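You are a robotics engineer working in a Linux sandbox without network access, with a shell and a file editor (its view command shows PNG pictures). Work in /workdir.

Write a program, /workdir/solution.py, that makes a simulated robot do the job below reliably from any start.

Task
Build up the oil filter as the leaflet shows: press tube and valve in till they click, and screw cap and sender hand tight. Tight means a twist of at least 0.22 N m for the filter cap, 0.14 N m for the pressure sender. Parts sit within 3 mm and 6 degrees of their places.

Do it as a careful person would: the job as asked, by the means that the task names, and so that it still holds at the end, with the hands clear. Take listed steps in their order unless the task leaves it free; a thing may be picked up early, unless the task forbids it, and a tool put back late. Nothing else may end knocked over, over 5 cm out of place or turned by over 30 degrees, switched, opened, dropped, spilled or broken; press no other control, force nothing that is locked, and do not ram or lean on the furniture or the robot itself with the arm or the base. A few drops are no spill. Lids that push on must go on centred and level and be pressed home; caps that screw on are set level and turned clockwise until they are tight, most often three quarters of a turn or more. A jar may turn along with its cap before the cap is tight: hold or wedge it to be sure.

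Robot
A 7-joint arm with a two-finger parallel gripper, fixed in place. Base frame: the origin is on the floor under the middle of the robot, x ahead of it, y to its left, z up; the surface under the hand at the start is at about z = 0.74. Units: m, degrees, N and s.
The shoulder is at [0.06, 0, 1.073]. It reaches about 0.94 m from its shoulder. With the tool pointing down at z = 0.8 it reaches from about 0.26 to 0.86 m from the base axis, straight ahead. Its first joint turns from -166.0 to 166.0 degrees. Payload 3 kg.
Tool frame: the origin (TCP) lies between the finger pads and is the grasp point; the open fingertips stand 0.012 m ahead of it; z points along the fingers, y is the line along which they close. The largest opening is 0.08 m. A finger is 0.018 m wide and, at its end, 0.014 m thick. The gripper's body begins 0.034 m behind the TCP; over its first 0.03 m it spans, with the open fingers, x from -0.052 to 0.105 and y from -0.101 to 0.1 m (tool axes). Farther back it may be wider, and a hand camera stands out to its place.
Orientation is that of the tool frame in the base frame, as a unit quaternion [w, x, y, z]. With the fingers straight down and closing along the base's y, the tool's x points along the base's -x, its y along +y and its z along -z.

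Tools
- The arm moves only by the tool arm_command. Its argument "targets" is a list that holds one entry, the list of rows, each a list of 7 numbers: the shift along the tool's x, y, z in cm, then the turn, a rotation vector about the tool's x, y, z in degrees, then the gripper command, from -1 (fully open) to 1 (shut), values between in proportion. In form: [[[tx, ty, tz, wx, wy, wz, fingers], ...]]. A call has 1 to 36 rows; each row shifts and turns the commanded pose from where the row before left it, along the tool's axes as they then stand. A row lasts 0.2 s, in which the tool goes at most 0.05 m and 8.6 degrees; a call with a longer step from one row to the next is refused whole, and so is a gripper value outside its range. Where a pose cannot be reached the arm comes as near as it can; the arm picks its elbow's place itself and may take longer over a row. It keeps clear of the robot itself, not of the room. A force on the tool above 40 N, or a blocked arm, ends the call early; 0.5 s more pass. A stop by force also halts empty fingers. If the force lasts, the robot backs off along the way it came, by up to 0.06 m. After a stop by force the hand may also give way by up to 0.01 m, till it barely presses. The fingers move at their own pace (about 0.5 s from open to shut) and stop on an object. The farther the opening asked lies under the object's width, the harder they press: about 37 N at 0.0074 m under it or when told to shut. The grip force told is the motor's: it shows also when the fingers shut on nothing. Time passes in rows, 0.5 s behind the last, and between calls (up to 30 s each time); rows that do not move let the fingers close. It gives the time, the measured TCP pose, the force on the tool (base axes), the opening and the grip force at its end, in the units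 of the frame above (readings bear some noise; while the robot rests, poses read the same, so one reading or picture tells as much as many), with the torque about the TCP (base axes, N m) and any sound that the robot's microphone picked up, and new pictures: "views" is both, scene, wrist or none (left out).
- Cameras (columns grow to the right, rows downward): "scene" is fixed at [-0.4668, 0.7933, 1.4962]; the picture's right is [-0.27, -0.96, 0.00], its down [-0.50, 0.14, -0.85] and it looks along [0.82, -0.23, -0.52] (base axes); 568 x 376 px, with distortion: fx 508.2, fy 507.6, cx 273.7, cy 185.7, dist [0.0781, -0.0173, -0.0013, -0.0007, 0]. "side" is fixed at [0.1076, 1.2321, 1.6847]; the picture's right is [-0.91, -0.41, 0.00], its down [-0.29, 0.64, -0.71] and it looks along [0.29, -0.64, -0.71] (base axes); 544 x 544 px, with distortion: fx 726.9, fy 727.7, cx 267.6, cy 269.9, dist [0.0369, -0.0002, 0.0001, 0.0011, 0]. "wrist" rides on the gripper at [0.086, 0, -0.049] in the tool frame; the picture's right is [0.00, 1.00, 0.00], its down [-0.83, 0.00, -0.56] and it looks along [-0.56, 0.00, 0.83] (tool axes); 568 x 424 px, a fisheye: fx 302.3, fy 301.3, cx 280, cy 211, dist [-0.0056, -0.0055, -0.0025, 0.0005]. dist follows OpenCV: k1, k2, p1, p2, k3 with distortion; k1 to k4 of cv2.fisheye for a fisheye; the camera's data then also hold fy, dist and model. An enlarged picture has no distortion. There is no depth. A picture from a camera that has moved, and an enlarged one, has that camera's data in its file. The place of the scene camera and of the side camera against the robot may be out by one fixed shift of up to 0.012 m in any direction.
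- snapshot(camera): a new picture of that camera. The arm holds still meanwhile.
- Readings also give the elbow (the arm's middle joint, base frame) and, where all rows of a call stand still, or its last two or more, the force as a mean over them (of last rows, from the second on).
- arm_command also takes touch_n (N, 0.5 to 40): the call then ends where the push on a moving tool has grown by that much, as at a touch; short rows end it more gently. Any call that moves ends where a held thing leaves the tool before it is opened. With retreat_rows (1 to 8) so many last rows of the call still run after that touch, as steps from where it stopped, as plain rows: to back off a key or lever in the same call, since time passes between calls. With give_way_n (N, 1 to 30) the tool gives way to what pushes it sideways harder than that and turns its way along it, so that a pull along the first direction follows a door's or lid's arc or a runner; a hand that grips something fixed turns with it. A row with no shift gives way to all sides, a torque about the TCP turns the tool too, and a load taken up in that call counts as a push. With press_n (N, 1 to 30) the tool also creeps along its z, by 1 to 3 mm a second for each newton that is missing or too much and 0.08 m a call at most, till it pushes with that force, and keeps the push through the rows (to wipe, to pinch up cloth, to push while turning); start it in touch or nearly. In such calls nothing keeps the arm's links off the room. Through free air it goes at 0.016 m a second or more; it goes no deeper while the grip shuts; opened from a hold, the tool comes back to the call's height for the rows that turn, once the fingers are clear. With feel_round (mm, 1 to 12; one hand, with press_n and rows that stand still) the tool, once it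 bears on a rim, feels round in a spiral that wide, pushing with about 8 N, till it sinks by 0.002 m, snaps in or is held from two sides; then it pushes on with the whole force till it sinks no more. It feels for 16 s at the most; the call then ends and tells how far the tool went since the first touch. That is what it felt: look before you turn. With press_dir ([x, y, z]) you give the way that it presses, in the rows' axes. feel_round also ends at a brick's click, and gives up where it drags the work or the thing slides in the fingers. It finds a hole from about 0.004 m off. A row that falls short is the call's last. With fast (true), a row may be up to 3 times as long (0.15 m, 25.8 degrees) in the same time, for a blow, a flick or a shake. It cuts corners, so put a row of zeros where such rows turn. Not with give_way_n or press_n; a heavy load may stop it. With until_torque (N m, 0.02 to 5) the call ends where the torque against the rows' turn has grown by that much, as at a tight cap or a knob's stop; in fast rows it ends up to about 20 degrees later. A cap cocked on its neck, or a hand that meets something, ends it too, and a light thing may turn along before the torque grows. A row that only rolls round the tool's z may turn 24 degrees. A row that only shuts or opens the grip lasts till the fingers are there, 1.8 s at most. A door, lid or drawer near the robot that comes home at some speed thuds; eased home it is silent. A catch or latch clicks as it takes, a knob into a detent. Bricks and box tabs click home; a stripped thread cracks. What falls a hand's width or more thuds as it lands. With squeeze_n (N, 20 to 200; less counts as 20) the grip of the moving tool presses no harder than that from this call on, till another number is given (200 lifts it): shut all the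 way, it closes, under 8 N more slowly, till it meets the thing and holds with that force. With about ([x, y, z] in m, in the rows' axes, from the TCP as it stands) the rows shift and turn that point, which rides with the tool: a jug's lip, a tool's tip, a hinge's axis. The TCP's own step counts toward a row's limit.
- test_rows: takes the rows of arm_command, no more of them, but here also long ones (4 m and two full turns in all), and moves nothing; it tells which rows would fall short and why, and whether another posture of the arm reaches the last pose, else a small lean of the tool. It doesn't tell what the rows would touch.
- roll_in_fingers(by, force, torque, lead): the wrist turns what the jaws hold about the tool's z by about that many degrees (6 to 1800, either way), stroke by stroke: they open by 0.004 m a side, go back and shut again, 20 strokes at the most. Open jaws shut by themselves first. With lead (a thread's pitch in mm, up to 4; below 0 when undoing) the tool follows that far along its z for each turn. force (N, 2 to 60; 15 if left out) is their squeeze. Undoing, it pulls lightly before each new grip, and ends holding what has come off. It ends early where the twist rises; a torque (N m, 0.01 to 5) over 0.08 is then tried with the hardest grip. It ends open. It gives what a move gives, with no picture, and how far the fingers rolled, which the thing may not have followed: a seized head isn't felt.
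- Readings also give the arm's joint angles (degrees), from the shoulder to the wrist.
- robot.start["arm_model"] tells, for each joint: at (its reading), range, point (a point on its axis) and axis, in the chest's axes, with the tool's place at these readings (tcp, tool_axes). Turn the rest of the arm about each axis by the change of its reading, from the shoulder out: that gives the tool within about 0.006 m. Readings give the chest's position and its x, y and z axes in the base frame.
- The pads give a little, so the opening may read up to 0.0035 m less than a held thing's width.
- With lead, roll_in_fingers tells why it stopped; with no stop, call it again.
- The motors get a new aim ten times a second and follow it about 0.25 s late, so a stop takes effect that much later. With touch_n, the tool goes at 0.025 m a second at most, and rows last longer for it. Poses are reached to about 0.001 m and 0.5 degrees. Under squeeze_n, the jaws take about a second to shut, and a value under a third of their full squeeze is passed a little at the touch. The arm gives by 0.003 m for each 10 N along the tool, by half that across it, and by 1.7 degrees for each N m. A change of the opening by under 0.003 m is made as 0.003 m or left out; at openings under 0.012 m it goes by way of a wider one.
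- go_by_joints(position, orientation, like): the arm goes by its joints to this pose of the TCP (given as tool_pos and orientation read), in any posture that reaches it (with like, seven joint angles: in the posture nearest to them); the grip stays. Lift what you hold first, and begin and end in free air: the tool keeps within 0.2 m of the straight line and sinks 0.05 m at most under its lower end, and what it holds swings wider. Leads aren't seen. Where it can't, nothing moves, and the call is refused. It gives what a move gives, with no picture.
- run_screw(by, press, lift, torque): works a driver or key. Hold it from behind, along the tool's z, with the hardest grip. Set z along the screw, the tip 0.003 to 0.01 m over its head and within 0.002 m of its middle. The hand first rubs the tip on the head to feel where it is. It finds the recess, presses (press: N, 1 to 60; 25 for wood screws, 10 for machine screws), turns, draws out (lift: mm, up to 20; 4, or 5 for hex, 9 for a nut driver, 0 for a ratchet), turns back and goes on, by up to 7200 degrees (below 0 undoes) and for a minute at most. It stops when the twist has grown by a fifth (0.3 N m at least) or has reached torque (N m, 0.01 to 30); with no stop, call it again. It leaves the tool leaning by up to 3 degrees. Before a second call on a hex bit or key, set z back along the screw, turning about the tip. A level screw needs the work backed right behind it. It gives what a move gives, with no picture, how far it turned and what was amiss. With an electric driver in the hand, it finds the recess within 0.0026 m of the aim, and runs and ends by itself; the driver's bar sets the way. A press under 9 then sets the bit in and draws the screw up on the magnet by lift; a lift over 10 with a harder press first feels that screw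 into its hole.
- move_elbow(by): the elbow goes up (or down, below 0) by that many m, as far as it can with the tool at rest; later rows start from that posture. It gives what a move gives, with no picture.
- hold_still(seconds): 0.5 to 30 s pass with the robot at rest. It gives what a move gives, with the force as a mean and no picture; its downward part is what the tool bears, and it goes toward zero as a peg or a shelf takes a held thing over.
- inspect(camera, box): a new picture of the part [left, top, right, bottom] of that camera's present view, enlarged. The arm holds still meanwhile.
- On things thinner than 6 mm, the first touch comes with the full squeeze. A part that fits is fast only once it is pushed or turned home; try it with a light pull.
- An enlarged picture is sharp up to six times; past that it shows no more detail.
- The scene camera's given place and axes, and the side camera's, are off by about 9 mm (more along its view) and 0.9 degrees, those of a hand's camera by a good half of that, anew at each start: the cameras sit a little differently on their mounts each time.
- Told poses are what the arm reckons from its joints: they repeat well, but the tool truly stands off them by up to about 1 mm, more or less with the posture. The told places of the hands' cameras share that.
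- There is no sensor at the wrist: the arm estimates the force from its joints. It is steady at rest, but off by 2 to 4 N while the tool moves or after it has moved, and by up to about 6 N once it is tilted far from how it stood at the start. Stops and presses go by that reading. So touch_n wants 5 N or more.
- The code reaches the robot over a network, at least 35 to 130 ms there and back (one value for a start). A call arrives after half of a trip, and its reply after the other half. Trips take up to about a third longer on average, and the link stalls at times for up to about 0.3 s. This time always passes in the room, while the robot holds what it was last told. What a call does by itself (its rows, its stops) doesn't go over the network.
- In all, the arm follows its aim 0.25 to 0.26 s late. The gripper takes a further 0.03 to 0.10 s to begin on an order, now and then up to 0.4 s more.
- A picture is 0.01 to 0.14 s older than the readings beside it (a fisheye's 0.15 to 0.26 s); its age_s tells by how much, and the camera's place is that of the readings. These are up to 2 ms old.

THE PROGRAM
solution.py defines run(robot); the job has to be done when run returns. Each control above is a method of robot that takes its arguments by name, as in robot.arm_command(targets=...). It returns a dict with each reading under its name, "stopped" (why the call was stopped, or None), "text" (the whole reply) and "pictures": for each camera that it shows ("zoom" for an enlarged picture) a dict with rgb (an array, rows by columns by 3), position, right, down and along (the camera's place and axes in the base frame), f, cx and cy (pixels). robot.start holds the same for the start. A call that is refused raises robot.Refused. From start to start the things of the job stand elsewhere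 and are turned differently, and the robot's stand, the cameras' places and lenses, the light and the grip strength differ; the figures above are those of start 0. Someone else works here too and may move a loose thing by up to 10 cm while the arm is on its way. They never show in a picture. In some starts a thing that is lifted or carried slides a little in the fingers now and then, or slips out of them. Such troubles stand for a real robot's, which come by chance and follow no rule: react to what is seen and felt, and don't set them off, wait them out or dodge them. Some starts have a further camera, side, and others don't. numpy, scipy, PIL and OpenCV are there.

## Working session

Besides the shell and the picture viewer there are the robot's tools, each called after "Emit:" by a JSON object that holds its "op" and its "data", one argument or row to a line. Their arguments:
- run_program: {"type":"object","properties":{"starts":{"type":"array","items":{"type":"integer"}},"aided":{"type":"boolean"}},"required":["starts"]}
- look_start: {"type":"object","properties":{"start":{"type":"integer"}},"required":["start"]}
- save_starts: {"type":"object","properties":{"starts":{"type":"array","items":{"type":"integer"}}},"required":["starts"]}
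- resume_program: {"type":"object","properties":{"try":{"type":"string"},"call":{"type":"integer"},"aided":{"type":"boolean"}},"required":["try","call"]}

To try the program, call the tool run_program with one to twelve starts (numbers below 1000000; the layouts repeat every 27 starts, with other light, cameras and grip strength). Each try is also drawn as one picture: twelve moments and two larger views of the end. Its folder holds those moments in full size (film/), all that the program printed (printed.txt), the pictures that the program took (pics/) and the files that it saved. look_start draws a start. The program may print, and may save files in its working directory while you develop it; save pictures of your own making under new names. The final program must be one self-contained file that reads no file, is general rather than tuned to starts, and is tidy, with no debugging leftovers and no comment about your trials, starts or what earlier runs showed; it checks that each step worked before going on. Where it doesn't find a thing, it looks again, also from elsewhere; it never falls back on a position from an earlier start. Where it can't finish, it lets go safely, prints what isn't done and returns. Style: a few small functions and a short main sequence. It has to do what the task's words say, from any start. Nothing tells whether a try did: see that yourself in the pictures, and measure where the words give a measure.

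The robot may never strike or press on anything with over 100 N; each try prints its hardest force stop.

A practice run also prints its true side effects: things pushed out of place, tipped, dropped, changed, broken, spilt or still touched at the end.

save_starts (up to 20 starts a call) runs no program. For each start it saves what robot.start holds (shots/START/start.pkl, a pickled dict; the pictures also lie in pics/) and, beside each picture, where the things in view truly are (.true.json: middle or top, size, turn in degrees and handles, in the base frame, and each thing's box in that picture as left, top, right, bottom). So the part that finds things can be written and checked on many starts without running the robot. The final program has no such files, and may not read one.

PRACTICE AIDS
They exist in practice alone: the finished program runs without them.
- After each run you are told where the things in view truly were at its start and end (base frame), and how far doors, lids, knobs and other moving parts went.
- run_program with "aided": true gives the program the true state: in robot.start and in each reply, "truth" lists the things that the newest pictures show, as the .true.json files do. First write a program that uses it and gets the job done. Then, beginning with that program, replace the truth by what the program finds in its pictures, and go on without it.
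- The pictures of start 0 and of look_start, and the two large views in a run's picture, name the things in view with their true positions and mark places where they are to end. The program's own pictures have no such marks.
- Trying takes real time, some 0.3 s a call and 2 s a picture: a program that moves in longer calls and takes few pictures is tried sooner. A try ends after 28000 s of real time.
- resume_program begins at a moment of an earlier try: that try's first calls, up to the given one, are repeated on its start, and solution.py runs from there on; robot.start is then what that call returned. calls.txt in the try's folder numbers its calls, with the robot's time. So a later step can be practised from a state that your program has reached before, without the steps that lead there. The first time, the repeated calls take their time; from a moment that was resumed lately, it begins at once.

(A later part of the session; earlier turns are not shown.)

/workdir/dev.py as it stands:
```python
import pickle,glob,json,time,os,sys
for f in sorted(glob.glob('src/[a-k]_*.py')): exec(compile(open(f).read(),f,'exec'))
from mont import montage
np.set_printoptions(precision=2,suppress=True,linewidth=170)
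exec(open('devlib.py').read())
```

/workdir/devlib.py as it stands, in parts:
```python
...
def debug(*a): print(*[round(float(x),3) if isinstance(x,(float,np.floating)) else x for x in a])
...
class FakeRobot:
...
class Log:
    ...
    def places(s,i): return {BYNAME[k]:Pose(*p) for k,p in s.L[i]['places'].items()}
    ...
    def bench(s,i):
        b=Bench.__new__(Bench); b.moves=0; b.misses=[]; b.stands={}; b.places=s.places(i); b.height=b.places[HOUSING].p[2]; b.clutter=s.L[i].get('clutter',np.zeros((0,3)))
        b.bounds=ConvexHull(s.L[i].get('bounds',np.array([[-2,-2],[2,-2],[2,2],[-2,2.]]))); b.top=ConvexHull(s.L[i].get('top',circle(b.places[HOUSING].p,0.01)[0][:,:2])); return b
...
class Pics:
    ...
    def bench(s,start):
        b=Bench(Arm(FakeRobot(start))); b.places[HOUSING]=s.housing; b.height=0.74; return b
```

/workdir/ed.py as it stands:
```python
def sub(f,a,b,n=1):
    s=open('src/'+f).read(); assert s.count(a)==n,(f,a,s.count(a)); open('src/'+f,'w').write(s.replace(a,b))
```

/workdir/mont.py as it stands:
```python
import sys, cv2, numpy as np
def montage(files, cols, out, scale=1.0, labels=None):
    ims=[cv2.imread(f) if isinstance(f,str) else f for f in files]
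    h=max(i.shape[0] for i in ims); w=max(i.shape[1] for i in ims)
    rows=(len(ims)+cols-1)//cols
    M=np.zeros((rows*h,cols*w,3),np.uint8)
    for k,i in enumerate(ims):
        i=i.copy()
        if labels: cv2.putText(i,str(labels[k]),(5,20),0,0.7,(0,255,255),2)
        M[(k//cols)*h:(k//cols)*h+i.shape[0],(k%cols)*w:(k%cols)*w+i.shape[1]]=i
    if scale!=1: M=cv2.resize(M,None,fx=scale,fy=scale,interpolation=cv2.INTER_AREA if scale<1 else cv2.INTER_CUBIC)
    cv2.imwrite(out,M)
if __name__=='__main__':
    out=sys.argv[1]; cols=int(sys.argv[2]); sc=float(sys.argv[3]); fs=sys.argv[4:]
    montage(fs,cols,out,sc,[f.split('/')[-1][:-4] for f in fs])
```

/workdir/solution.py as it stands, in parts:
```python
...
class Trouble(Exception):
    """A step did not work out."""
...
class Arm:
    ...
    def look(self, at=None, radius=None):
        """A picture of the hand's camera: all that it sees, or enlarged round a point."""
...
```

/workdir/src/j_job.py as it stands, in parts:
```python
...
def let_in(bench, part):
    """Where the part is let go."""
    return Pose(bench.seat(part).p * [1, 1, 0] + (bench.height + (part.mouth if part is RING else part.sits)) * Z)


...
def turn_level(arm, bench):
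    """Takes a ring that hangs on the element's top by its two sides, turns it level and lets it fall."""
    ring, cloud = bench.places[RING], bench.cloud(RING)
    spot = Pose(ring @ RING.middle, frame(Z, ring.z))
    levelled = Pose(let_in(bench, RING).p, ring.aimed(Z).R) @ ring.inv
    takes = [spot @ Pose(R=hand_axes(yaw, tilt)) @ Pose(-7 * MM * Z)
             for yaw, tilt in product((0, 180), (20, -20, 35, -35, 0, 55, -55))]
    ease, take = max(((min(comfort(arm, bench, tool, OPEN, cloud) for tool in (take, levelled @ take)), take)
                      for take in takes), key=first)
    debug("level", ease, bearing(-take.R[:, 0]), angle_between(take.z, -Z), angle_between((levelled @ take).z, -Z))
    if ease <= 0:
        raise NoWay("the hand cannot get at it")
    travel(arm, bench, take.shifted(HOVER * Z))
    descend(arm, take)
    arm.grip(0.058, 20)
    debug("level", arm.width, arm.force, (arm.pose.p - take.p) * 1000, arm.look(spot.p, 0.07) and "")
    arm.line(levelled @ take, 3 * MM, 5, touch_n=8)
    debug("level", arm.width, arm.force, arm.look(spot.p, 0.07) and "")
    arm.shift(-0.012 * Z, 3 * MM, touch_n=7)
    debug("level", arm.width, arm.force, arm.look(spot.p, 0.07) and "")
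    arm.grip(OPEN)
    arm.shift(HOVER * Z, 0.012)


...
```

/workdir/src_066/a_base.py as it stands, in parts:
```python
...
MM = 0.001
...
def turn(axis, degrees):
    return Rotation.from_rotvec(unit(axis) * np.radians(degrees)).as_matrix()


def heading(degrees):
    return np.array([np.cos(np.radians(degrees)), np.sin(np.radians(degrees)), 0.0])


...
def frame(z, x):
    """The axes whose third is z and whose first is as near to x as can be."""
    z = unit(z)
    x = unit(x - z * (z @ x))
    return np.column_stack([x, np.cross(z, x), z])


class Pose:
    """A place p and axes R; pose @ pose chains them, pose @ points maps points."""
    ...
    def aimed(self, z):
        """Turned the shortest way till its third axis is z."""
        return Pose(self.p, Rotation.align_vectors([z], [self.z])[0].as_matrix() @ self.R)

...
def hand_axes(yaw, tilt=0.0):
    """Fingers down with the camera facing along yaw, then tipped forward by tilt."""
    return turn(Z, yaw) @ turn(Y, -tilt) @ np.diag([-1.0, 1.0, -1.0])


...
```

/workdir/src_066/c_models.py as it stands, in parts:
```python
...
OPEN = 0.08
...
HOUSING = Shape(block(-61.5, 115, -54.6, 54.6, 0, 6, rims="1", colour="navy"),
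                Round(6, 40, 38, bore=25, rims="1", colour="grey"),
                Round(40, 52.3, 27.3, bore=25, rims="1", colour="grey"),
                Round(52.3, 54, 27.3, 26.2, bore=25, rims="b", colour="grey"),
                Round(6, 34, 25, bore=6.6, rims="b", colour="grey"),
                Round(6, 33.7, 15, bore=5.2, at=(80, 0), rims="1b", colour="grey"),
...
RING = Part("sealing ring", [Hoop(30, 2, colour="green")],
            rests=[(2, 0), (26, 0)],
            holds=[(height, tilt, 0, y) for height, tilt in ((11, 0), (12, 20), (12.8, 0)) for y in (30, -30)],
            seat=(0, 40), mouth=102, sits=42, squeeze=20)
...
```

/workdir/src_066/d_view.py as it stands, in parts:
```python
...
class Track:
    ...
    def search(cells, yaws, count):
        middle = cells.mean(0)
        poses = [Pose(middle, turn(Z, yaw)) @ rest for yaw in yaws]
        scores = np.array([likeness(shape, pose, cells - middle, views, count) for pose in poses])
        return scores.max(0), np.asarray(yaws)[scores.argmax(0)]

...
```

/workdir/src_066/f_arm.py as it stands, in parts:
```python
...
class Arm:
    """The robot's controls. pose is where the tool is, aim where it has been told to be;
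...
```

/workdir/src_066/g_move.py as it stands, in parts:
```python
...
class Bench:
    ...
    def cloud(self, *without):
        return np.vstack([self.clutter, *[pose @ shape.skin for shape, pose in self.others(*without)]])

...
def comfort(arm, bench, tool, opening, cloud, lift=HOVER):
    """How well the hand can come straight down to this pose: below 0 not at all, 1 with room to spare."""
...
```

```bash
cd /workdir && cat > x27.py <<'E'
exec(open('dev.py').read())
import re
for d in sorted(glob.glob('runs/05[06]_*')+glob.glob('runs/04[1-3]_*')):
    if not os.path.exists(d+'/log.pkl') or not os.path.exists(d+'/debug.txt'): continue
    m=re.search(r'\[pic (\d+) close_views\]seat sealing ring',open(d+'/debug.txt').read())
    if not m: continue
    try: L=Log(d)
    except Exception as e: print(d,e); continue
    s=int(d.split('start')[1]); b=L.bench(int(m[1])); arm=Arm(FakeRobot(s)); cloud=b.cloud(RING); out=[]
    for tilt0,off in ((50,5.5),(38,1.5)):
        row=''
        for way in range(0,360,20):
            R=turn(Z,way)@turn(Y,tilt0); mid=b.places[HOUSING].p+0.084*Z+off*MM*heading(way)
            ring=Pose(mid,R)@Pose(-RING.middle)
            spot = Pose(ring @ RING.middle, frame(Z, ring.z))
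            levelled = Pose(let_in(b, RING).p, ring.aimed(Z).R) @ ring.inv
            takes = [spot @ Pose(R=hand_axes(yaw, tilt)) @ Pose(-7 * MM * Z) for yaw, tilt in product((0, 180), (20, -20, 35, -35, 0, 55, -55))]
            e=max(min(comfort(arm, b, tool, OPEN, cloud) for tool in (take, levelled @ take)) for take in takes)
            row+='.' if e<=0 else str(min(9,int(e*10)))
        out.append(row)
    print(d[5:].ljust(13),*out,flush=True)
E
timeout 560 python x27.py
```

```text
041_start12   977779999998898999 966668888887798999
042_start13   999999999599799999 888888888588888888
042_start15   775557999997777999 665556889995566888
042_start28   977779999998898999 865588888896688888
042_start41   775557799998888899 664447788886666999
042_start45   886668999999999999 666666778887777999
042_start49   978889999998888999 866668888896666988
042_start59   775589999977797999 555678889955599888
043_start16   977799999997898999 855588888966688888
043_start17   775577779988898999 554566669966688888
043_start20   999999999579899999 888888889469998888
043_start21   886688999998898999 776667889996698988
043_start23   999999999559799999 888888899459999888
043_start26   987779999998898999 876668888996698888
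043_start34   775577999998898999 755557899996699888
050_start420  775558999998888999 555557999996666988
050_start453  886688999998898999 666666888886688999
050_start459  977789999998898999 875668889996698888
056_start500  875557799998888899 675557788996666999
056_start501  775557999998888999 555557899996666998
056_start502  977799999997898999 965588778866699999
056_start503  775577889988797999 554566669966688888
056_start506  999999999579799999 888888999569999888
056_start507  885577999998898999 775557999996698999
056_start508  988779999998888999 966658888886666999
```

```bash
cd /workdir && python - <<'E'
from ed import sub
sub('j_job.py','''    debug("level", arm.width, arm.force, (arm.pose.p - take.p) * 1000, arm.look(spot.p, 0.07) and "")
''','''    if arm.width < 0.06:
        raise Trouble("the fingers did not close on it")
''')
s=open('src/j_job.py').read()
s=s.replace('    debug("level", arm.width, arm.force, arm.look(spot.p, 0.07) and "")\n','')
open('src/j_job.py','w').write(s)
E
python final.py && cp solution.py solution_070.py && rm -rf src_070 && cp -r src src_070 && grep -n "#" solution.py | grep -v "# -----"; sed -n '/^def turn_level/,/^# ------.*screwing/p' solution.py
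```

```text
unused var edges eye
undefined set()
1675 lines
423:# Colours against that of the table, as logarithms: brightness, red over green, green over blue; then their spreads.
1535:# How a part is screwed: the hold and the opening round it, the pitch (m), and the twist to end with (N m).
1669:                left.insert(0, VALVE)  # a catch has let go: press again before the cap covers it
def turn_level(arm, bench):
    """Takes a ring that hangs on the element's top by its two sides, turns it level and lets it fall."""
    ring, cloud = bench.places[RING], bench.cloud(RING)
    spot = Pose(ring @ RING.middle, frame(Z, ring.z))
    levelled = Pose(let_in(bench, RING).p, ring.aimed(Z).R) @ ring.inv
    takes = [spot @ Pose(R=hand_axes(yaw, tilt)) @ Pose(-7 * MM * Z)
             for yaw, tilt in product((0, 180), (20, -20, 35, -35, 0, 55, -55))]
    ease, take = max(((min(comfort(arm, bench, tool, OPEN, cloud) for tool in (take, levelled @ take)), take)
                      for take in takes), key=first)
    if ease <= 0:
        raise NoWay("the hand cannot get at it")
    travel(arm, bench, take.shifted(HOVER * Z))
    descend(arm, take)
    arm.grip(0.058, 20)
    if arm.width < 0.06:
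        raise Trouble("the fingers did not close on it")
    arm.line(levelled @ take, 3 * MM, 5, touch_n=8)
    arm.shift(-0.012 * Z, 3 * MM, touch_n=7)
    arm.grip(OPEN)
    arm.shift(HOVER * Z, 0.012)


def wipe_off(arm, bench):
    """Wipes the ring's high side outward, off the rim of the housing's neck and just below it."""
    way = Pose(-0.025 * X) @ fingertips(12, -9)
    spot = Pose(bench.places[HOUSING].p + 0.059 * Z, frame(Z, bench.places[RING].z))
    touch_down(arm, bench, RING, spot, [way, way @ Pose(R=turn(Z, 180))], 20)
    arm.press(5, 4.5 * MM * heading(bearing(arm.pose.p - spot.p)))
    arm.shift(((spot @ way).p[2] - 8.5 * MM - arm.pose.p[2]) * Z, 2 * MM, touch_n=7)
    arm.shift(HOVER * Z, 0.012)


def press_astride(arm, bench):
    """Presses two opposite sides of the ring down, with the fingers astride of the housing's neck."""
    top = bench.seat(RING) @ (2 * RING.middle)
    touch_down(arm, bench, RING, Pose(top, frame(Z, top)), [fingertips(-71, -8.5)], opening=0.058)
    arm.press(10)
    arm.shift(HOVER * Z, 0.012)


def work_down(arm, bench, ring):
    """Frees a ring that hangs askew on the element; one on the housing's neck is levelled and pressed down."""
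    if (bench.places[ring] @ ring.outline)[:, 2].max() > bench.height + 0.072:
        turn_level(arm, bench)
    else:
        wipe_off(arm, bench)
        with suppress(NoWay):
            press_astride(arm, bench)
    return True


# ---------------------------------------------------------------- screwing
```

Emit:
{"op": "run_program", "data": {
  "starts": [544,586]
}}

```text
start 544: the program ran to its end; ended at 1086 s after 497 calls; force stops 0; side effects: none; picture: runs/070_start544/film.png
truly, at the start (base frame, m): filter element middle [0.762, 0.067, 0.771], turned 148.0 degrees; sealing ring middle [0.53, -0.281, 0.766], turned -83.0 degrees; centre tube middle [0.625, -0.245, 0.783], turned -83.0 degrees; bypass valve middle [0.697, 0.047, 0.751], turned 6.0 degrees; filter cap middle [0.683, 0.172, 0.773], turned -99.0 degrees; pressure sender middle [0.63, 0.084, 0.751], turned -99.0 degrees
truly, at the end (base frame, m): filter element middle [0.61, -0.015, 0.807], turned 142.0 degrees; sealing ring middle [0.61, -0.015, 0.782], turned 0.0 degrees; centre tube middle [0.61, -0.015, 0.803], turned -62.0 degrees; bypass valve middle [0.61, -0.015, 0.842], turned 70.0 degrees; filter cap middle [0.61, -0.015, 0.831], turned -25.0 degrees; pressure sender middle [0.61, -0.095, 0.79], turned -138.0 degrees; parts board middle [0.569, -0.276, 0.752], turned -83.0 degrees; leaflet middle [0.923, 0.02, 0.873], turned -92.0 degrees; slim relay middle [0.569, 0.344, 0.763], turned -90.0 degrees; cube relay middle [0.625, 0.344, 0.763], turned -90.0 degrees; fuse puller middle [0.681, 0.344, 0.765], turned -90.0 degrees
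bypass valve: the fingers did not close on it
the filter is built up

start 586: the program ran to its end; ended at 1313 s after 598 calls; force stops 0; side effects: none; picture: runs/070_start586/film.png
truly, at the start (base frame, m): filter element middle [0.401, 0.754, 0.771], turned 20.0 degrees; sealing ring middle [0.552, 0.439, 0.766], turned -76.0 degrees; centre tube middle [0.642, 0.487, 0.783], turned -76.0 degrees; bypass valve middle [0.508, 0.597, 0.751], turned -47.0 degrees; filter cap middle [0.35, 0.513, 0.773], turned -76.0 degrees; pressure sender middle [0.478, 0.666, 0.751], turned -71.0 degrees
truly, at the end (base frame, m): filter element middle [0.406, 0.598, 0.807], turned 13.0 degrees; sealing ring middle [0.406, 0.597, 0.782], turned -110.0 degrees; centre tube middle [0.407, 0.598, 0.803], turned -58.0 degrees; bypass valve middle [0.407, 0.598, 0.842], turned 157.0 degrees; filter cap middle [0.407, 0.598, 0.831], turned -19.0 degrees; pressure sender middle [0.463, 0.541, 0.79], turned -110.0 degrees; parts board middle [0.591, 0.449, 0.752], turned -76.0 degrees; leaflet middle [0.634, 0.811, 0.873], turned -48.0 degrees; slim relay middle [0.124, 0.822, 0.763], turned -45.0 degrees; cube relay middle [0.163, 0.862, 0.763], turned -45.0 degrees
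bypass valve: it slipped out of the fingers
the filter is built up
```

```bash
cd /workdir && cat > x28.py <<'E'
# the last close-ups before the cap is fetched: the fullest green ring round the neck
import sys,glob,cv2,numpy as np
ims=[]
for run in sys.argv[1:]:
    names=sorted(glob.glob(f'runs/{run}/pics/*.png')); best=[]
    for a,b,c in zip(names,names[1:],names[2:]):
        if 'zoom' in a and 'zoom' in b and 'wrist' in c: best.append(b)
    pick=best[-2] if len(best)>1 else best[-1]
    row=[cv2.resize(cv2.imread(n)[::-1,::-1],(200,200)) for n in best[-6:]]
    ims.append(np.hstack(row+[row[0]*0]*(6-len(row))))
cv2.imwrite('v/a.png',np.vstack(ims))
E
python x28.py 067_start583 067_start588
```

```text
(no output)
```

View /workdir/v/a.png

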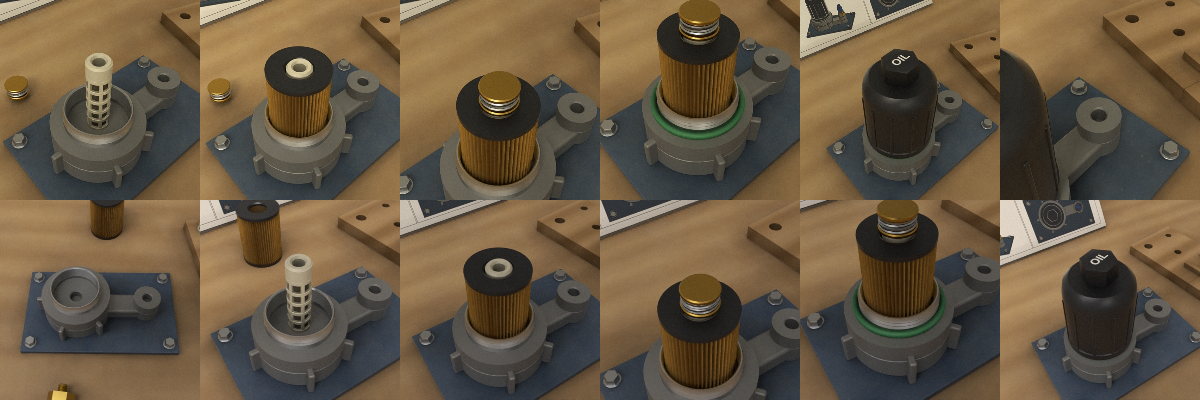

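Emit:
{"op": "run_program", "data": {
  "starts": [594,595,596,600,604,610,613,614,619,620,627,640]
}}

```text
start 594: the program ran to its end; ended at 781 s after 369 calls; force stops 0; side effects: none; picture: runs/071_start594/film.png
truly, at the start (base frame, m): filter element middle [0.585, 0.541, 0.771], turned 90.0 degrees; sealing ring middle [0.565, 0.363, 0.766], turned -43.0 degrees; centre tube middle [0.615, 0.452, 0.783], turned -43.0 degrees; bypass valve middle [0.365, 0.392, 0.751], turned -59.0 degrees; filter cap middle [0.366, 0.675, 0.773], turned -95.0 degrees; pressure sender middle [0.635, 0.239, 0.751], turned -2.0 degrees; parts board middle [0.592, 0.392, 0.752], turned -43.0 degrees
truly, at the end (base frame, m): filter element middle [0.442, 0.492, 0.807], turned 95.0 degrees; sealing ring middle [0.442, 0.492, 0.782], turned 64.0 degrees; centre tube middle [0.442, 0.492, 0.803], turned -31.0 degrees; bypass valve middle [0.442, 0.492, 0.842], turned -57.0 degrees; filter cap middle [0.442, 0.492, 0.831], turned -5.0 degrees; pressure sender middle [0.498, 0.435, 0.79], turned -176.0 degrees; parts board middle [0.592, 0.392, 0.752], turned -43.0 degrees; leaflet middle [0.685, 0.706, 0.873], turned -45.0 degrees; slim relay middle [0.159, 0.716, 0.763], turned -45.0 degrees; cube relay middle [0.198, 0.756, 0.763], turned -45.0 degrees; fuse puller middle [0.238, 0.796, 0.765], turned -45.0 degrees
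the filter is built up

start 595: the program ran to its end; ended at 1249 s after 590 calls; force stops 2, the hardest at 46 N; side effects: none; picture: runs/071_start595/film.png
truly, at the start (base frame, m): filter element middle [0.357, 0.433, 0.771], turned 43.0 degrees; sealing ring middle [0.597, 0.272, 0.766], turned -67.0 degrees; centre tube middle [0.679, 0.333, 0.783], turned -67.0 degrees; bypass valve middle [0.518, 0.553, 0.751], turned -130.0 degrees; filter cap middle [0.597, 0.496, 0.773], turned -173.0 degrees; pressure sender middle [0.783, 0.242, 0.751], turned 40.0 degrees; slim relay middle [0.194, 0.681, 0.763], turned -45.0 degrees; cube relay middle [0.234, 0.721, 0.763], turned -45.0 degrees; cube relay middle [0.158, 0.718, 0.763], turned -45.0 degrees; fuse puller middle [0.274, 0.76, 0.765], turned -45.0 degrees; relay carrier middle [0.216, 0.739, 0.748], turned -45.0 degrees; slim relay middle [0.197, 0.757, 0.763], turned -45.0 degrees
truly, at the end (base frame, m): filter element middle [0.478, 0.456, 0.807], turned 36.0 degrees; sealing ring middle [0.477, 0.457, 0.782], turned 10.0 degrees; centre tube middle [0.477, 0.456, 0.803], turned -51.0 degrees; bypass valve middle [0.477, 0.456, 0.842], turned 115.0 degrees; filter cap middle [0.477, 0.456, 0.831], turned 113.0 degrees; pressure sender middle [0.534, 0.4, 0.79], turned -112.0 degrees; parts board middle [0.634, 0.287, 0.752], turned -67.0 degrees; leaflet middle [0.712, 0.65, 0.873], turned -45.0 degrees; slim relay middle [0.194, 0.681, 0.763], turned -45.0 degrees; cube relay middle [0.234, 0.721, 0.763], turned -45.0 degrees; fuse puller middle [0.274, 0.76, 0.765], turned -45.0 degrees
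centre tube: it slipped out of the fingers
bypass valve: the fingers did not close on it
sealing ring: the arm was stopped on its way: the held thing left the tool; the commanded pose is now the measured one
filter cap: it slipped out of the fingers
the filter is built up

start 596: the program ran to its end; ended at 887 s after 415 calls; force stops 0; side effects: none; picture: runs/071_start596/film.png
truly, at the start (base frame, m): filter element middle [0.42, 0.742, 0.771], turned 125.0 degrees; sealing ring middle [0.598, 0.41, 0.766], turned -46.0 degrees; centre tube middle [0.652, 0.496, 0.783], turned -46.0 degrees; bypass valve middle [0.351, 0.555, 0.751], turned 166.0 degrees; filter cap middle [0.589, 0.569, 0.773], turned 85.0 degrees; pressure sender middle [0.581, 0.319, 0.751], turned 62.0 degrees; parts board middle [0.627, 0.438, 0.752], turned -46.0 degrees
truly, at the end (base frame, m): filter element middle [0.442, 0.562, 0.807], turned 117.0 degrees; sealing ring middle [0.442, 0.562, 0.782], turned 58.0 degrees; centre tube middle [0.442, 0.562, 0.803], turned -30.0 degrees; bypass valve middle [0.442, 0.562, 0.842], turned 159.0 degrees; filter cap middle [0.442, 0.562, 0.831], turned -24.0 degrees; pressure sender middle [0.499, 0.506, 0.79], turned -116.0 degrees; parts board middle [0.627, 0.438, 0.752], turned -46.0 degrees; leaflet middle [0.686, 0.758, 0.873], turned -46.0 degrees; slim relay middle [0.159, 0.787, 0.763], turned -45.0 degrees; cube relay middle [0.199, 0.827, 0.763], turned -45.0 degrees; fuse puller middle [0.238, 0.866, 0.765], turned -45.0 degrees
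the filter is built up

start 600: the program ran to its end; ended at 1335 s after 587 calls; force stops 0; side effects: none; picture: runs/071_start600/film.png
truly, at the start (base frame, m): filter element middle [0.28, 0.53, 0.771], turned 56.0 degrees; sealing ring middle [0.569, 0.373, 0.766], turned -41.0 degrees; centre tube middle [0.616, 0.463, 0.783], turned -41.0 degrees; bypass valve middle [0.461, 0.581, 0.757], turned 163.0 degrees; filter cap middle [0.383, 0.75, 0.773], turned -109.0 degrees; pressure sender middle [0.429, 0.534, 0.757], turned -145.0 degrees; parts board middle [0.595, 0.403, 0.752], turned -41.0 degrees
truly, at the end (base frame, m): filter element middle [0.407, 0.598, 0.807], turned 49.0 degrees; sealing ring middle [0.407, 0.597, 0.782], turned 100.0 degrees; centre tube middle [0.407, 0.598, 0.803], turned -22.0 degrees; bypass valve middle [0.407, 0.598, 0.842], turned 130.0 degrees; filter cap middle [0.407, 0.598, 0.831], turned -18.0 degrees; pressure sender middle [0.463, 0.541, 0.79], turned 131.0 degrees; parts board middle [0.595, 0.402, 0.752], turned -41.0 degrees; leaflet middle [0.664, 0.751, 0.873], turned -36.0 degrees; slim relay middle [0.124, 0.822, 0.763], turned -45.0 degrees; cube relay middle [0.163, 0.862, 0.763], turned -45.0 degrees
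the filter is built up

start 604: the program ran to its end; ended at 1310 s after 620 calls; force stops 0; side effects: none; picture: runs/071_start604/film.png
truly, at the start (base frame, m): filter element middle [0.353, 0.745, 0.771], turned 125.0 degrees; sealing ring middle [0.687, 0.33, 0.766], turned -13.0 degrees; centre tube middle [0.686, 0.432, 0.783], turned -13.0 degrees; bypass valve middle [0.485, 0.424, 0.751], turned -41.0 degrees; filter cap middle [0.457, 0.713, 0.773], turned 80.0 degrees; pressure sender middle [0.618, 0.47, 0.751], turned -59.0 degrees; parts board middle [0.696, 0.369, 0.752], turned -13.0 degrees
truly, at the end (base frame, m): filter element middle [0.513, 0.563, 0.807], turned 123.0 degrees; sealing ring middle [0.512, 0.563, 0.782], turned 11.0 degrees; centre tube middle [0.512, 0.562, 0.803], turned 2.0 degrees; bypass valve middle [0.512, 0.562, 0.842], turned -33.0 degrees; filter cap middle [0.512, 0.562, 0.831], turned -9.0 degrees; pressure sender middle [0.569, 0.506, 0.79], turned -137.0 degrees; parts board middle [0.696, 0.368, 0.752], turned -13.0 degrees; leaflet middle [0.755, 0.777, 0.873], turned -45.0 degrees; slim relay middle [0.229, 0.787, 0.763], turned -45.0 degrees; cube relay middle [0.269, 0.827, 0.763], turned -45.0 degrees; fuse puller middle [0.309, 0.866, 0.765], turned -45.0 degrees
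centre tube: it slipped out of the fingers
bypass valve: it slipped out of the fingers
the filter is built up

start 610: the program ran to its end; ended at 888 s after 429 calls; force stops 0; side effects: none; picture: runs/071_start610/film.png
truly, at the start (base frame, m): filter element middle [0.238, 0.489, 0.771], turned -149.0 degrees; sealing ring middle [0.626, 0.255, 0.766], turned -60.0 degrees; centre tube middle [0.7, 0.325, 0.783], turned -60.0 degrees; bypass valve middle [0.563, 0.503, 0.751], turned -105.0 degrees; filter cap middle [0.391, 0.287, 0.773], turned -38.0 degrees; pressure sender middle [0.805, 0.249, 0.751], turned 107.0 degrees; slim relay middle [0.23, 0.646, 0.763], turned -45.0 degrees; cube relay middle [0.269, 0.685, 0.763], turned -45.0 degrees; fuse puller middle [0.309, 0.725, 0.765], turned -45.0 degrees; parts board middle [0.661, 0.275, 0.752], turned -60.0 degrees; cube relay middle [0.193, 0.682, 0.763], turned -45.0 degrees; relay carrier middle [0.251, 0.704, 0.748], turned -45.0 degrees; slim relay middle [0.233, 0.722, 0.763], turned -45.0 degrees
truly, at the end (base frame, m): filter element middle [0.513, 0.42, 0.807], turned -174.0 degrees; sealing ring middle [0.513, 0.421, 0.782], turned -10.0 degrees; centre tube middle [0.513, 0.421, 0.803], turned -44.0 degrees; bypass valve middle [0.513, 0.421, 0.842], turned -86.0 degrees; filter cap middle [0.513, 0.421, 0.831], turned -15.0 degrees; pressure sender middle [0.569, 0.364, 0.79], turned 163.0 degrees; parts board middle [0.661, 0.275, 0.752], turned -60.0 degrees; leaflet middle [0.777, 0.599, 0.873], turned -47.0 degrees; slim relay middle [0.23, 0.646, 0.763], turned -45.0 degrees; cube relay middle [0.269, 0.685, 0.763], turned -45.0 degrees;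 fuse puller middle [0.309, 0.725, 0.765], turned -45.0 degrees
the filter is built up

start 613: the program ran to its end; ended at 1086 s after 483 calls; force stops 0; side effects: none; picture: runs/071_start613/film.png
truly, at the start (base frame, m): filter element middle [0.401, 0.754, 0.771], turned 20.0 degrees; sealing ring middle [0.552, 0.439, 0.766], turned -76.0 degrees; centre tube middle [0.642, 0.487, 0.783], turned -76.0 degrees; bypass valve middle [0.508, 0.597, 0.751], turned -47.0 degrees; filter cap middle [0.35, 0.513, 0.773], turned -76.0 degrees; pressure sender middle [0.478, 0.666, 0.751], turned -71.0 degrees; parts board middle [0.591, 0.449, 0.752], turned -76.0 degrees
truly, at the end (base frame, m): filter element middle [0.406, 0.597, 0.807], turned 13.0 degrees; sealing ring middle [0.407, 0.597, 0.782], turned -97.0 degrees; centre tube middle [0.407, 0.598, 0.803], turned -57.0 degrees; bypass valve middle [0.407, 0.598, 0.842], turned -3.0 degrees; filter cap middle [0.407, 0.598, 0.831], turned -19.0 degrees; pressure sender middle [0.463, 0.541, 0.79], turned -114.0 degrees; parts board middle [0.591, 0.449, 0.752], turned -76.0 degrees; leaflet middle [0.634, 0.811, 0.873], turned -48.0 degrees; slim relay middle [0.124, 0.822, 0.763], turned -45.0 degrees; cube relay middle [0.163, 0.862, 0.763], turned -45.0 degrees
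centre tube: the fingers did not close on it
the filter is built up

start 614: the program ran to its end; ended at 812 s after 388 calls; force stops 0; side effects: none; picture: runs/071_start614/film.png
truly, at the start (base frame, m): filter element middle [0.707, 0.194, 0.771], turned -72.0 degrees; sealing ring middle [0.537, -0.176, 0.766], turned -119.0 degrees; centre tube middle [0.635, -0.204, 0.783], turned -119.0 degrees; bypass valve middle [0.679, 0.085, 0.751], turned -107.0 degrees; filter cap middle [0.581, 0.158, 0.773], turned -35.0 degrees; pressure sender middle [0.454, -0.028, 0.751], turned 52.0 degrees; parts board middle [0.572, -0.196, 0.752], turned -119.0 degrees
truly, at the end (base frame, m): filter element middle [0.61, 0.035, 0.807], turned -84.0 degrees; sealing ring middle [0.61, 0.034, 0.782], turned -170.0 degrees; centre tube middle [0.61, 0.035, 0.803], turned -98.0 degrees; bypass valve middle [0.61, 0.035, 0.842], turned -91.0 degrees; filter cap middle [0.61, 0.035, 0.831], turned -10.0 degrees; pressure sender middle [0.61, -0.045, 0.79], turned -166.0 degrees; parts board middle [0.573, -0.196, 0.752], turned -119.0 degrees; leaflet middle [0.915, -0.016, 0.873], turned -92.0 degrees; slim relay middle [0.569, 0.394, 0.763], turned -90.0 degrees; cube relay middle [0.625, 0.394, 0.763], turned -90.0 degrees; fuse puller middle [0.681, 0.394, 0.765], turned -90.0 degrees
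the filter is built up

start 619: the program ran to its end; ended at 1253 s after 543 calls; force stops 0; side effects: none; picture: runs/071_start619/film.png
truly, at the start (base frame, m): filter element middle [0.3, 0.541, 0.771], turned -177.0 degrees; sealing ring middle [0.495, 0.38, 0.766], turned -30.0 degrees; centre tube middle [0.523, 0.478, 0.783], turned -30.0 degrees; bypass valve middle [0.553, 0.664, 0.751], turned -39.0 degrees; filter cap middle [0.461, 0.693, 0.773], turned -114.0 degrees; pressure sender middle [0.467, 0.587, 0.757], turned 178.0 degrees; parts board middle [0.515, 0.415, 0.752], turned -30.0 degrees
truly, at the end (base frame, m): filter element middle [0.407, 0.598, 0.807], turned 178.0 degrees; sealing ring middle [0.407, 0.597, 0.782], turned 16.0 degrees; centre tube middle [0.407, 0.598, 0.803], turned -18.0 degrees; bypass valve middle [0.407, 0.598, 0.842], turned -177.0 degrees; filter cap middle [0.407, 0.598, 0.831], turned 115.0 degrees; pressure sender middle [0.463, 0.541, 0.79], turned -121.0 degrees; parts board middle [0.515, 0.414, 0.752], turned -30.0 degrees; leaflet middle [0.657, 0.79, 0.873], turned -45.0 degrees; slim relay middle [0.124, 0.822, 0.763], turned -45.0 degrees
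centre tube: it is no longer where it was
centre tube: the arm was stopped on its way: the held thing left the tool; the commanded pose is now the measured one
the filter is built up

start 620: the program ran to its end; ended at 927 s after 427 calls; force stops 0; side effects: none; picture: runs/071_start620/film.png
truly, at the start (base frame, m): filter element middle [0.577, 0.492, 0.771], turned 96.0 degrees; sealing ring middle [0.545, 0.286, 0.766], turned -33.0 degrees; centre tube middle [0.579, 0.382, 0.783], turned -33.0 degrees; bypass valve middle [0.535, 0.552, 0.751], turned 124.0 degrees; filter cap middle [0.372, 0.611, 0.773], turned 12.0 degrees; pressure sender middle [0.69, 0.394, 0.751], turned 174.0 degrees; slim relay middle [0.159, 0.716, 0.763], turned -45.0 degrees; cube relay middle [0.122, 0.753, 0.763], turned -45.0 degrees; cube relay middle [0.198, 0.756, 0.763], turned -45.0 degrees; slim relay middle [0.162, 0.793, 0.763], turned -45.0 degrees; relay carrier middle [0.18, 0.774, 0.748], turned -45.0 degrees; fuse puller middle [0.238, 0.796, 0.765], turned -45.0 degrees; cube relay middle [0.201, 0.832, 0.763], turned -45.0 degrees
truly, at the end (base frame, m): filter element middle [0.442, 0.492, 0.807], turned 103.0 degrees; sealing ring middle [0.442, 0.492, 0.782], turned 11.0 degrees; centre tube middle [0.442, 0.492, 0.803], turned -18.0 degrees; bypass valve middle [0.442, 0.492, 0.842], turned 106.0 degrees; filter cap middle [0.442, 0.492, 0.831], turned 175.0 degrees; pressure sender middle [0.498, 0.435, 0.79], turned -179.0 degrees; parts board middle [0.567, 0.319, 0.752], turned -33.0 degrees; leaflet middle [0.606, 0.685, 0.873], turned -46.0 degrees; slim relay middle [0.159, 0.716, 0.763], turned -45.0 degrees
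filter cap: it is no longer where it was
the filter is built up

start 627: the program ran to its end; ended at 1526 s after 677 calls; force stops 1, the hardest at 40 N; side effects: none; picture: runs/071_start627/film.png
truly, at the start (base frame, m): filter element middle [0.28, 0.53, 0.771], turned 56.0 degrees; sealing ring middle [0.569, 0.373, 0.766], turned -41.0 degrees; centre tube middle [0.616, 0.463, 0.783], turned -41.0 degrees; bypass valve middle [0.461, 0.581, 0.757], turned 163.0 degrees; filter cap middle [0.383, 0.75, 0.773], turned -109.0 degrees; pressure sender middle [0.429, 0.534, 0.757], turned -145.0 degrees; parts board middle [0.595, 0.403, 0.752], turned -41.0 degrees
truly, at the end (base frame, m): filter element middle [0.406, 0.598, 0.807], turned 49.0 degrees; sealing ring middle [0.406, 0.597, 0.782], turned 51.0 degrees; centre tube middle [0.406, 0.598, 0.803], turned -18.0 degrees; bypass valve middle [0.406, 0.598, 0.842], turned -35.0 degrees; filter cap middle [0.406, 0.598, 0.831], turned -20.0 degrees; pressure sender middle [0.463, 0.541, 0.79], turned -168.0 degrees; parts board middle [0.595, 0.402, 0.752], turned -41.0 degrees; leaflet middle [0.664, 0.752, 0.873], turned -36.0 degrees; slim relay middle [0.123, 0.822, 0.763], turned -45.0 degrees; cube relay middle [0.163, 0.862, 0.763], turned -45.0 degrees
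centre tube: it slipped out of the fingers
the filter is built up

start 640: the program ran to its end; ended at 972 s after 396 calls; force stops 0; side effects: none; picture: runs/071_start640/film.png
truly, at the start (base frame, m): filter element middle [0.4, 0.754, 0.771], turned 20.0 degrees; sealing ring middle [0.552, 0.44, 0.766], turned -76.0 degrees; centre tube middle [0.642, 0.487, 0.783], turned -76.0 degrees; bypass valve middle [0.508, 0.597, 0.751], turned -47.0 degrees; filter cap middle [0.35, 0.513, 0.773], turned -76.0 degrees; pressure sender middle [0.478, 0.667, 0.751], turned -71.0 degrees
truly, at the end (base frame, m): filter element middle [0.4, 0.754, 0.771], turned 20.0 degrees; sealing ring middle [0.552, 0.44, 0.766], turned -76.0 degrees; centre tube middle [0.641, 0.531, 0.759], turned 16.0 degrees; bypass valve middle [0.407, 0.358, 0.751], turned 132.0 degrees; filter cap middle [0.35, 0.513, 0.773], turned -76.0 degrees; pressure sender middle [0.171, 0.553, 0.751], turned -19.0 degrees; parts board middle [0.59, 0.449, 0.752], turned -76.0 degrees; slim relay middle [0.123, 0.822, 0.763], turned -45.0 degrees; leaflet middle [0.634, 0.812, 0.873], turned -48.0 degrees; cube relay middle [0.163, 0.862, 0.763], turned -45.0 degrees; fuse puller middle [0.203, 0.902, 0.765], turned -45.0 degrees; relay carrier middle [0.145, 0.88, 0.748], turned -45.0 degrees; cube relay middle [0.087, 0.859, 0.763], turned -45.0 degrees; slim relay middle [0.126, 0.899, 0.763], turned -45.0 degrees; cube relay middle [0.166, 0.938, 0.763], turned -45.0 degrees
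centre tube: it slipped out of the fingers
centre tube: it is no longer where it was
centre tube: it is no longer where it was
centre tube: it is no longer where it was
centre tube: it is no longer where it was
centre tube: it is no longer where it was
centre tube: it is no longer where it was
centre tube: it is no longer where it was
centre tube: it is no longer where it was
centre tube: it is no longer where it was
the tube or the valve has not been heard to click home
not done: centre tube, filter element, bypass valve, sealing ring, filter cap, pressure sender
```

```bash
cd /workdir; ls runs/071_start640/pics | grep png | sed 's/.png//' | tr '\n' ' ' | cut -c1-2400; echo; grep -n "^def measure" -B1 -A48 src/h_find.py; grep -n "^def close_views" -A16 src/h_find.py; grep -n "^def squared" -A12 src/*.py
```

```text
000_scene 000_side 000_wrist 001_wrist 003_wrist 006_wrist 008_zoom 011_zoom 014_zoom 016_zoom 019_zoom 032_wrist 034_wrist 036_wrist 039_wrist 042_zoom 044_zoom 047_zoom 049_zoom 052_zoom 054_zoom 059_zoom 079_wrist 081_wrist 083_wrist 086_wrist 090_zoom 092_zoom 095_zoom 097_zoom 102_zoom 120_wrist 123_wrist 125_wrist 127_wrist 131_zoom 133_zoom 135_zoom 137_zoom 140_zoom 142_zoom 146_zoom 148_zoom 152_zoom 164_zoom 166_zoom 170_wrist 172_wrist 174_wrist 176_wrist 180_zoom 182_zoom 184_zoom 186_zoom 190_zoom 196_zoom 198_zoom 201_wrist 203_wrist 205_wrist 208_wrist 212_zoom 214_zoom 216_zoom 218_zoom 221_zoom 228_zoom 230_zoom 233_wrist 235_wrist 237_wrist 239_wrist 243_zoom 245_zoom 248_zoom 254_zoom 256_zoom 260_wrist 262_wrist 264_wrist 266_wrist 270_zoom 272_zoom 274_zoom 276_zoom 279_zoom 286_zoom 288_zoom 291_wrist 293_wrist 295_wrist 297_wrist 301_zoom 303_zoom 305_zoom 307_zoom 310_zoom 316_zoom 318_zoom 322_wrist 324_wrist 326_wrist 328_wrist 331_zoom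 333_zoom 336_zoom 338_zoom 341_zoom 347_zoom 349_zoom 352_wrist 354_wrist 356_wrist 358_wrist 362_zoom 364_zoom 366_zoom 368_zoom 371_zoom 377_zoom 379_zoom 382_wrist 384_wrist 387_wrist 389_wrist 392_zoom 394_zoom 397_zoom 399_zoom 402_zoom 408_zoom 410_zoom 413_wrist 415_wrist 417_wrist 419_wrist 423_zoom 425_zoom 427_zoom 429_zoom 432_zoom 438_zoom 440_zoom 

58-
59:def measure_housing(arm, bench, guess):
60-    """Takes the housing's pose and the camera's mount from pictures from several sides."""
61-    go_to_see(arm, bench, guess @ HOUSING.middle, 0.36, pitch=60)
62-    guess, sightings = spot_housing(bench, arm.look(), 0.25), []
63-    shifts = lattice([-0.03, -0.03, 0], [0.031, 0.031, MM], 3 * MM).reshape(-1, 3)
64-    for distance, side, pitch in ((0.33, 0, 42), (0.25, 75, 52), (0.25, -75, 52), (0.21, 0, 68), (0.36, 0, 60)):
65-        go_to_see(arm, bench, guess @ HOUSING.middle, distance, side, pitch)
66-        view = arm.look(guess @ HOUSING.middle, 0.11)
67-        nearer = guess.shifted(shifts[likeness(HOUSING, guess, shifts, [view], 300).argmax()])
68-        pose, score = align(HOUSING, nearer, ANY_WAY, [view], 4 * MM, rounds=8)
69-        debug("  cal", score, pose.p)
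70-        if score > 0.7:
71-            sightings.append((view.tool, view.camera.inv @ pose))
72-            guess, arm.mount = hand_eye(sightings, guess, 0.1)
73-        elif not sightings:
74-            break
75-    if len(sightings) < 4:
76-        arm.mount = CAMERA
77-        raise NotSeen("the housing")
78-    debug("housing", guess.p * 1000, bearing(guess.R[:, 0]), CAMERA.step_to(arm.mount) * 1000)
79-    guess, arm.mount = hand_eye(sightings, feel_height(arm, bench, guess), 0.1 * MM)
80-    debug("housing", guess.p * 1000, bearing(guess.R[:, 0]), CAMERA.step_to(arm.mount) * 1000)
81-    bench.height, bench.places[HOUSING] = guess.p[2], guess
82-
83-
84-def find_housing(arm, bench):
85-    for view, least in zip(sweep(arm, bench), np.linspace(0.48, 0.3, 10)):
86-        with suppress(NoWay, NotSeen):
87-            return measure_housing(arm, bench, spot_housing(bench, view, least))
88-    raise NotSeen("the housing")
89-
90-
91-# ---------------------------------------------------------------- finding the parts
92-
93-def overview(arm, bench, wider):
94-    """Whole pictures of the table round the housing."""
95-    stations = [(-0.15, 0.05, 60), (0.04, 0.05, 72), (0.22, 0.05, 60), (0.04, -0.12, 76)]
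96-    if wider:
97-        stations += [(0.35, -0.1, 70), (-0.3, -0.1, 70), (0.04, 0.18, 80)]
98-    views = []
99-    for along, out, pitch in stations:
100-        target = bench.places[HOUSING] @ (along * X)
101-        with suppress(NoWay):
102-            go_to_see(arm, bench, target + out * heading(bearing(target)), 0.43, pitch=pitch)
103-            views.append(arm.look())
104-            bench.widen(views[-1])
105-    if not views:
106-        raise NoWay("there is no place to look from")
107-    return views
--
216-
217:def measure(arm, bench, part, guesses):
218-    """Looks closely at the places where the part may be, and notes its pose; whether it was seen."""
219-    for guess in guesses[:3]:
220-        with suppress(NoWay):
221-            pose = recognise(bench, part, close_views(arm, bench, part, guess, 58), guess @ part.middle)
222-            if pose:
223-                bench.places[part] = pose
224-                return True
225-    return False
226-
227-
228-Stand = namedtuple("Stand", "aside high")
229-
230-
231-def see_on_seat(arm, bench, part):
232-    """How far aside and how much too high the part stands on its seat; None if it is not seen there."""
233-    seat = bench.seat(part)
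234-    arm.grip(OPEN)
235-    views = close_views(arm, bench, part, seat, 48)
236-    upright = seat.shifted((part.sits - part.seat[2]) / 2 * Z)
237-    searches = [(upright, reach) for reach in ((2, 2, 7, 0, 0, 0), (5, 5, 12, 14, 14, 0), (14, 14, 12, 8, 8, 0))]
238-    if part is RING:
239-        askew = [seat @ Pose(0.035 * Z, turn(heading(way), 33)) for way in range(0, 360, 45)]
240-        searches += [(guess, (4, 4, 20, 14, 14, 0)) for guess in askew]
241-    fits = [fit(part, guess, Pose(guess @ part.middle), reach, views, bench.others(part)) for guess, reach in searches]
242-    rated = [(pose, edges, likeness(part, pose, np.zeros((1, 3)), views, 300)[0]) for pose, edges in fits]
243-    pose, edges, colours = max(rated, key=lambda entry: entry[1] + entry[2] / 2)
244-    debug("seat", part.name, edges, colours, (pose @ part.middle - seat @ part.middle) * 1000, angle_between(pose.z, Z), err(part, pose), bearing(pose.z))
245-    if edges < 0.58 or colours < 0.28:
246-        bench.places.pop(part, None)
247-        return None
248-    bench.places[part], off = pose, seat.inv @ pose
249-    return Stand(np.linalg.norm((off @ [0 * Z, 2 * part.middle])[:, :2], axis=1).max(),
250-                 (off @ part.outline)[:, 2].max() - 2 * part.middle[2])
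188:def close_views(arm, bench, part, pose, pitch):
189-    """Enlarged pictures, from two sides, of where the part may be."""
190-    views = []
191-    for side in (35, -35):
192-        go_to_see(arm, bench, pose @ part.middle, 0.19 + part.radius, side, pitch, part)
193-        views.append(arm.look(pose @ part.middle, 0.04 + 0.8 * part.radius))
194-    return views
195-
196-
197-def squared(part, pose):
198-    """The pose set on end if it nearly is, with its x axis away from the robot, or else up."""
199-    axes = frame(np.sign(pose.z[2]) * Z, pose.p) if abs(pose.z[2]) > 0.995 else frame(pose.z, Z)
200-    return Pose(pose @ part.middle, axes) @ Pose(-part.middle)
201-
202-
203-def recognise(bench, part, views, middle):
204-    """The part's pose near this point in close views, or None. If it is in none of its rests, it may lean or lie
src/h_find.py:197:def squared(part, pose):
src/h_find.py-198-    """The pose set on end if it nearly is, with its x axis away from the robot, or else up."""
src/h_find.py-199-    axes = frame(np.sign(pose.z[2]) * Z, pose.p) if abs(pose.z[2]) > 0.995 else frame(pose.z, Z)
src/h_find.py-200-    return Pose(pose @ part.middle, axes) @ Pose(-part.middle)
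src/h_find.py-201-
src/h_find.py-202-
src/h_find.py-203-def recognise(bench, part, views, middle):
src/h_find.py-204-    """The part's pose near this point in close views, or None. If it is in none of its rests, it may lean or lie
src/h_find.py-205-    on something."""
src/h_find.py-206-    cells = bench.ground(middle, 0.02, 0.003)
src/h_find.py-207-    aloft = np.vstack([bench.ground(middle, 0.03, 0.004) + lift * MM * Z for lift in range(0, 36, 7)])
src/h_find.py-208-    tilts = np.linspace(0, 77 if part in (ELEMENT, RING) else 154, 8)
src/h_find.py-209-    for rests, spots, least in ((part.rests, cells, 1.1), (map(part.leaning, tilts), aloft, 1.2)):
```

```bash
cd /workdir && sed -n 209,215p src/h_find.py; python - <<'E'
import cv2,numpy as np
d='runs/071_start640/pics/'
ims=[cv2.resize(cv2.imread(d+f'{i}_zoom.png')[::-1,::-1],(400,400)) for i in (180,182,190,423,425,432)]
cv2.imwrite('v/a.png',np.vstack([np.hstack(ims[:3]),np.hstack(ims[3:])]))
E
grep -n "^def fit" -A32 src/d_view.py;  grep -n "^def align" -A36 src/d_view.py
```

```text
    for rests, spots, least in ((part.rests, cells, 1.1), (map(part.leaning, tilts), aloft, 1.2)):
        found = candidates(bench, part, rests, views, spots, close=True)
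        debug("measure", part.name, *[(round(float(m), 2), round(angle_between(p.z, Z))) for m, p in found[:3]], found and found[0][1] @ part.middle * 1000, found and err(part, found[0][1]))
        if found and found[0][0] > least:
            return found[0][1]
    return None

182:def fit(part, guess, pivot, reach, views, others, give=(0.4,) * 6):
183-    """The part's pose in the views, and the share of its edges that were found. It is sought up to reach off the
184-    guess, in mm along the pivot's axes and in degrees about them, and then refined with that much give."""
185-    shifts, turns = pivot.R.T * MM, pivot.R.T * np.radians(1)
186-    ways = np.block([[shifts, 0 * shifts], [np.cross(turns, guess.p - pivot.p), turns]])
187-    lever = np.linalg.norm(guess @ part.outline - pivot.p, axis=1).max()
188-    units = np.repeat([1, np.degrees(MM / lever)], 3)
189-    strides = (2, 1) if np.prod(reach / units + 1) < 4000 else (4, 2, 1)
190-    counts, spans = np.zeros((1, 6)), np.ceil(reach / units) // strides[0]
191-    for stride in strides:
192-        around = stride * lattice(-spans, spans + 1, 1).reshape(-1, 6)
193-        counts = np.unique((counts[:, None] + around).reshape(-1, 6), axis=0)
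194-        scores = edge_scores(part, guess, counts * units @ ways, views, others, 0.5 * stride * MM)
195-        counts, spans = counts[np.argsort(0.008 * np.linalg.norm(counts, axis=1) - scores)[:12]], np.sign(reach)
196-    pose = guess.nudged(counts[0] * units @ ways)
197-    ways = np.vstack([ways * np.array(give)[:, None], np.r_[0, 0, 0, 0.1 * pose.z]])
198-    return max((align(part, pose @ Pose(R=turn(Z, spin)), ways, views, 0.6 * MM, others, 3) for spin in part.spins),
199-               key=itemgetter(1))
200-
201-
202-# ---------------------------------------------------------------- seeking a shape by its colours
203-
204-def template(shape, pose, eye, count):
205-    """About so many points that the eye sees on the shape and just beside it: the points, the colours of the
206-    pieces there, and whether they are on it."""
207-    sight = Pose(eye, frame(pose @ shape.middle - eye, X))
208-    outline = sight.inv @ (pose @ shape.outline)
209-    flat, margin = outline[:, :2] / outline[:, 2:], 3 * MM + shape.radius / 8
210-    low, high = flat.min(0) - margin / outline[:, 2].min(), flat.max(0) + margin / outline[:, 2].min()
211-    flat = lattice(low, high, np.sqrt((high - low).prod() / 500)).reshape(-1, 2)
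212-    P = (pose.inv @ sight) @ (np.c_[flat, np.ones(len(flat))] * outline[:, 2].min())
213-    P, gap = shape.trace(P, unit(P - pose.inv @ eye))
214-    chosen = np.flatnonzero((gap < 0) | (gap > 2 * MM) & (gap < 2 * MM + margin))
143:def align(shape, guess, ways, views, spread, others=(), rounds=6):
144-    """Moves a shape's edges onto those of the pictures; returns its pose and the share of the edges that were found.
145-
146-    ways are the nudges by which the guess may be off, and spread (m) is how far off the edges may be at first.
147-    Others may hide the shape.
148-    """
149-    x, score = np.zeros(len(ways)), 0.0
150-    for blur in np.geomspace(spread, 0.25 * MM, rounds):
151-        tracks = [Track(shape, guess.nudged(x @ ways), ways, view, blur, others) for view in views]
152-        tracks = [track for track in tracks if track.size]
153-        if not tracks:
154-            return guess, 0.0
155-        step = np.zeros(len(ways))
156-        for _ in range(6):
157-            A, b = np.eye(len(ways)) * 0.5, -0.5 * x
158-            for track in tracks:
159-                aim, weight = track.pull(step)
160-                A = A + track.slopes.T @ (track.slopes * weight[:, None])
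161-                b = b + track.slopes.T @ (aim * weight)
162-            step = np.linalg.solve(A, b)
163-        x = x + step
164-        score = np.concatenate([track.found(step) for track in tracks]).mean()
165-    return guess.nudged(x @ ways), score
166-
167-
168-def edge_scores(shape, guess, nudges, views, others, slack):
169-    """How well the shape's edges show, give or take the slack (m), with each of the nudges."""
170-    scores, turns = 0, Rotation.from_rotvec(nudges[:, 3:]).as_matrix() @ guess.R
171-    for view in views:
172-        P, T = (rows[::len(rows) // 150 + 1] for rows in visible_edges(shape, guess, view, others))
173-        du, dv = (view.pixels(guess @ (P + 1e-4 * T)) - view.pixels(guess @ P)).T
174-        directions = np.rint(np.degrees(np.arctan2(dv, du)) / 22.5).astype(int) % 8
175-        window = (2 * round(slack * view.lens["f"] / np.linalg.norm(view.camera.p - guess @ shape.middle)) + 1,) * 2
176-        ridges = cv2.blur(cv2.dilate(view.ridges, np.ones(window)), window)
177-        rows, columns = view.spots(P @ turns.transpose(0, 2, 1) + (guess.p + nudges[:, :3])[:, None])
178-        scores = scores + ridges[rows, columns, directions].sum(1) / max(len(P), 1) / len(views)
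179-    return scores
```

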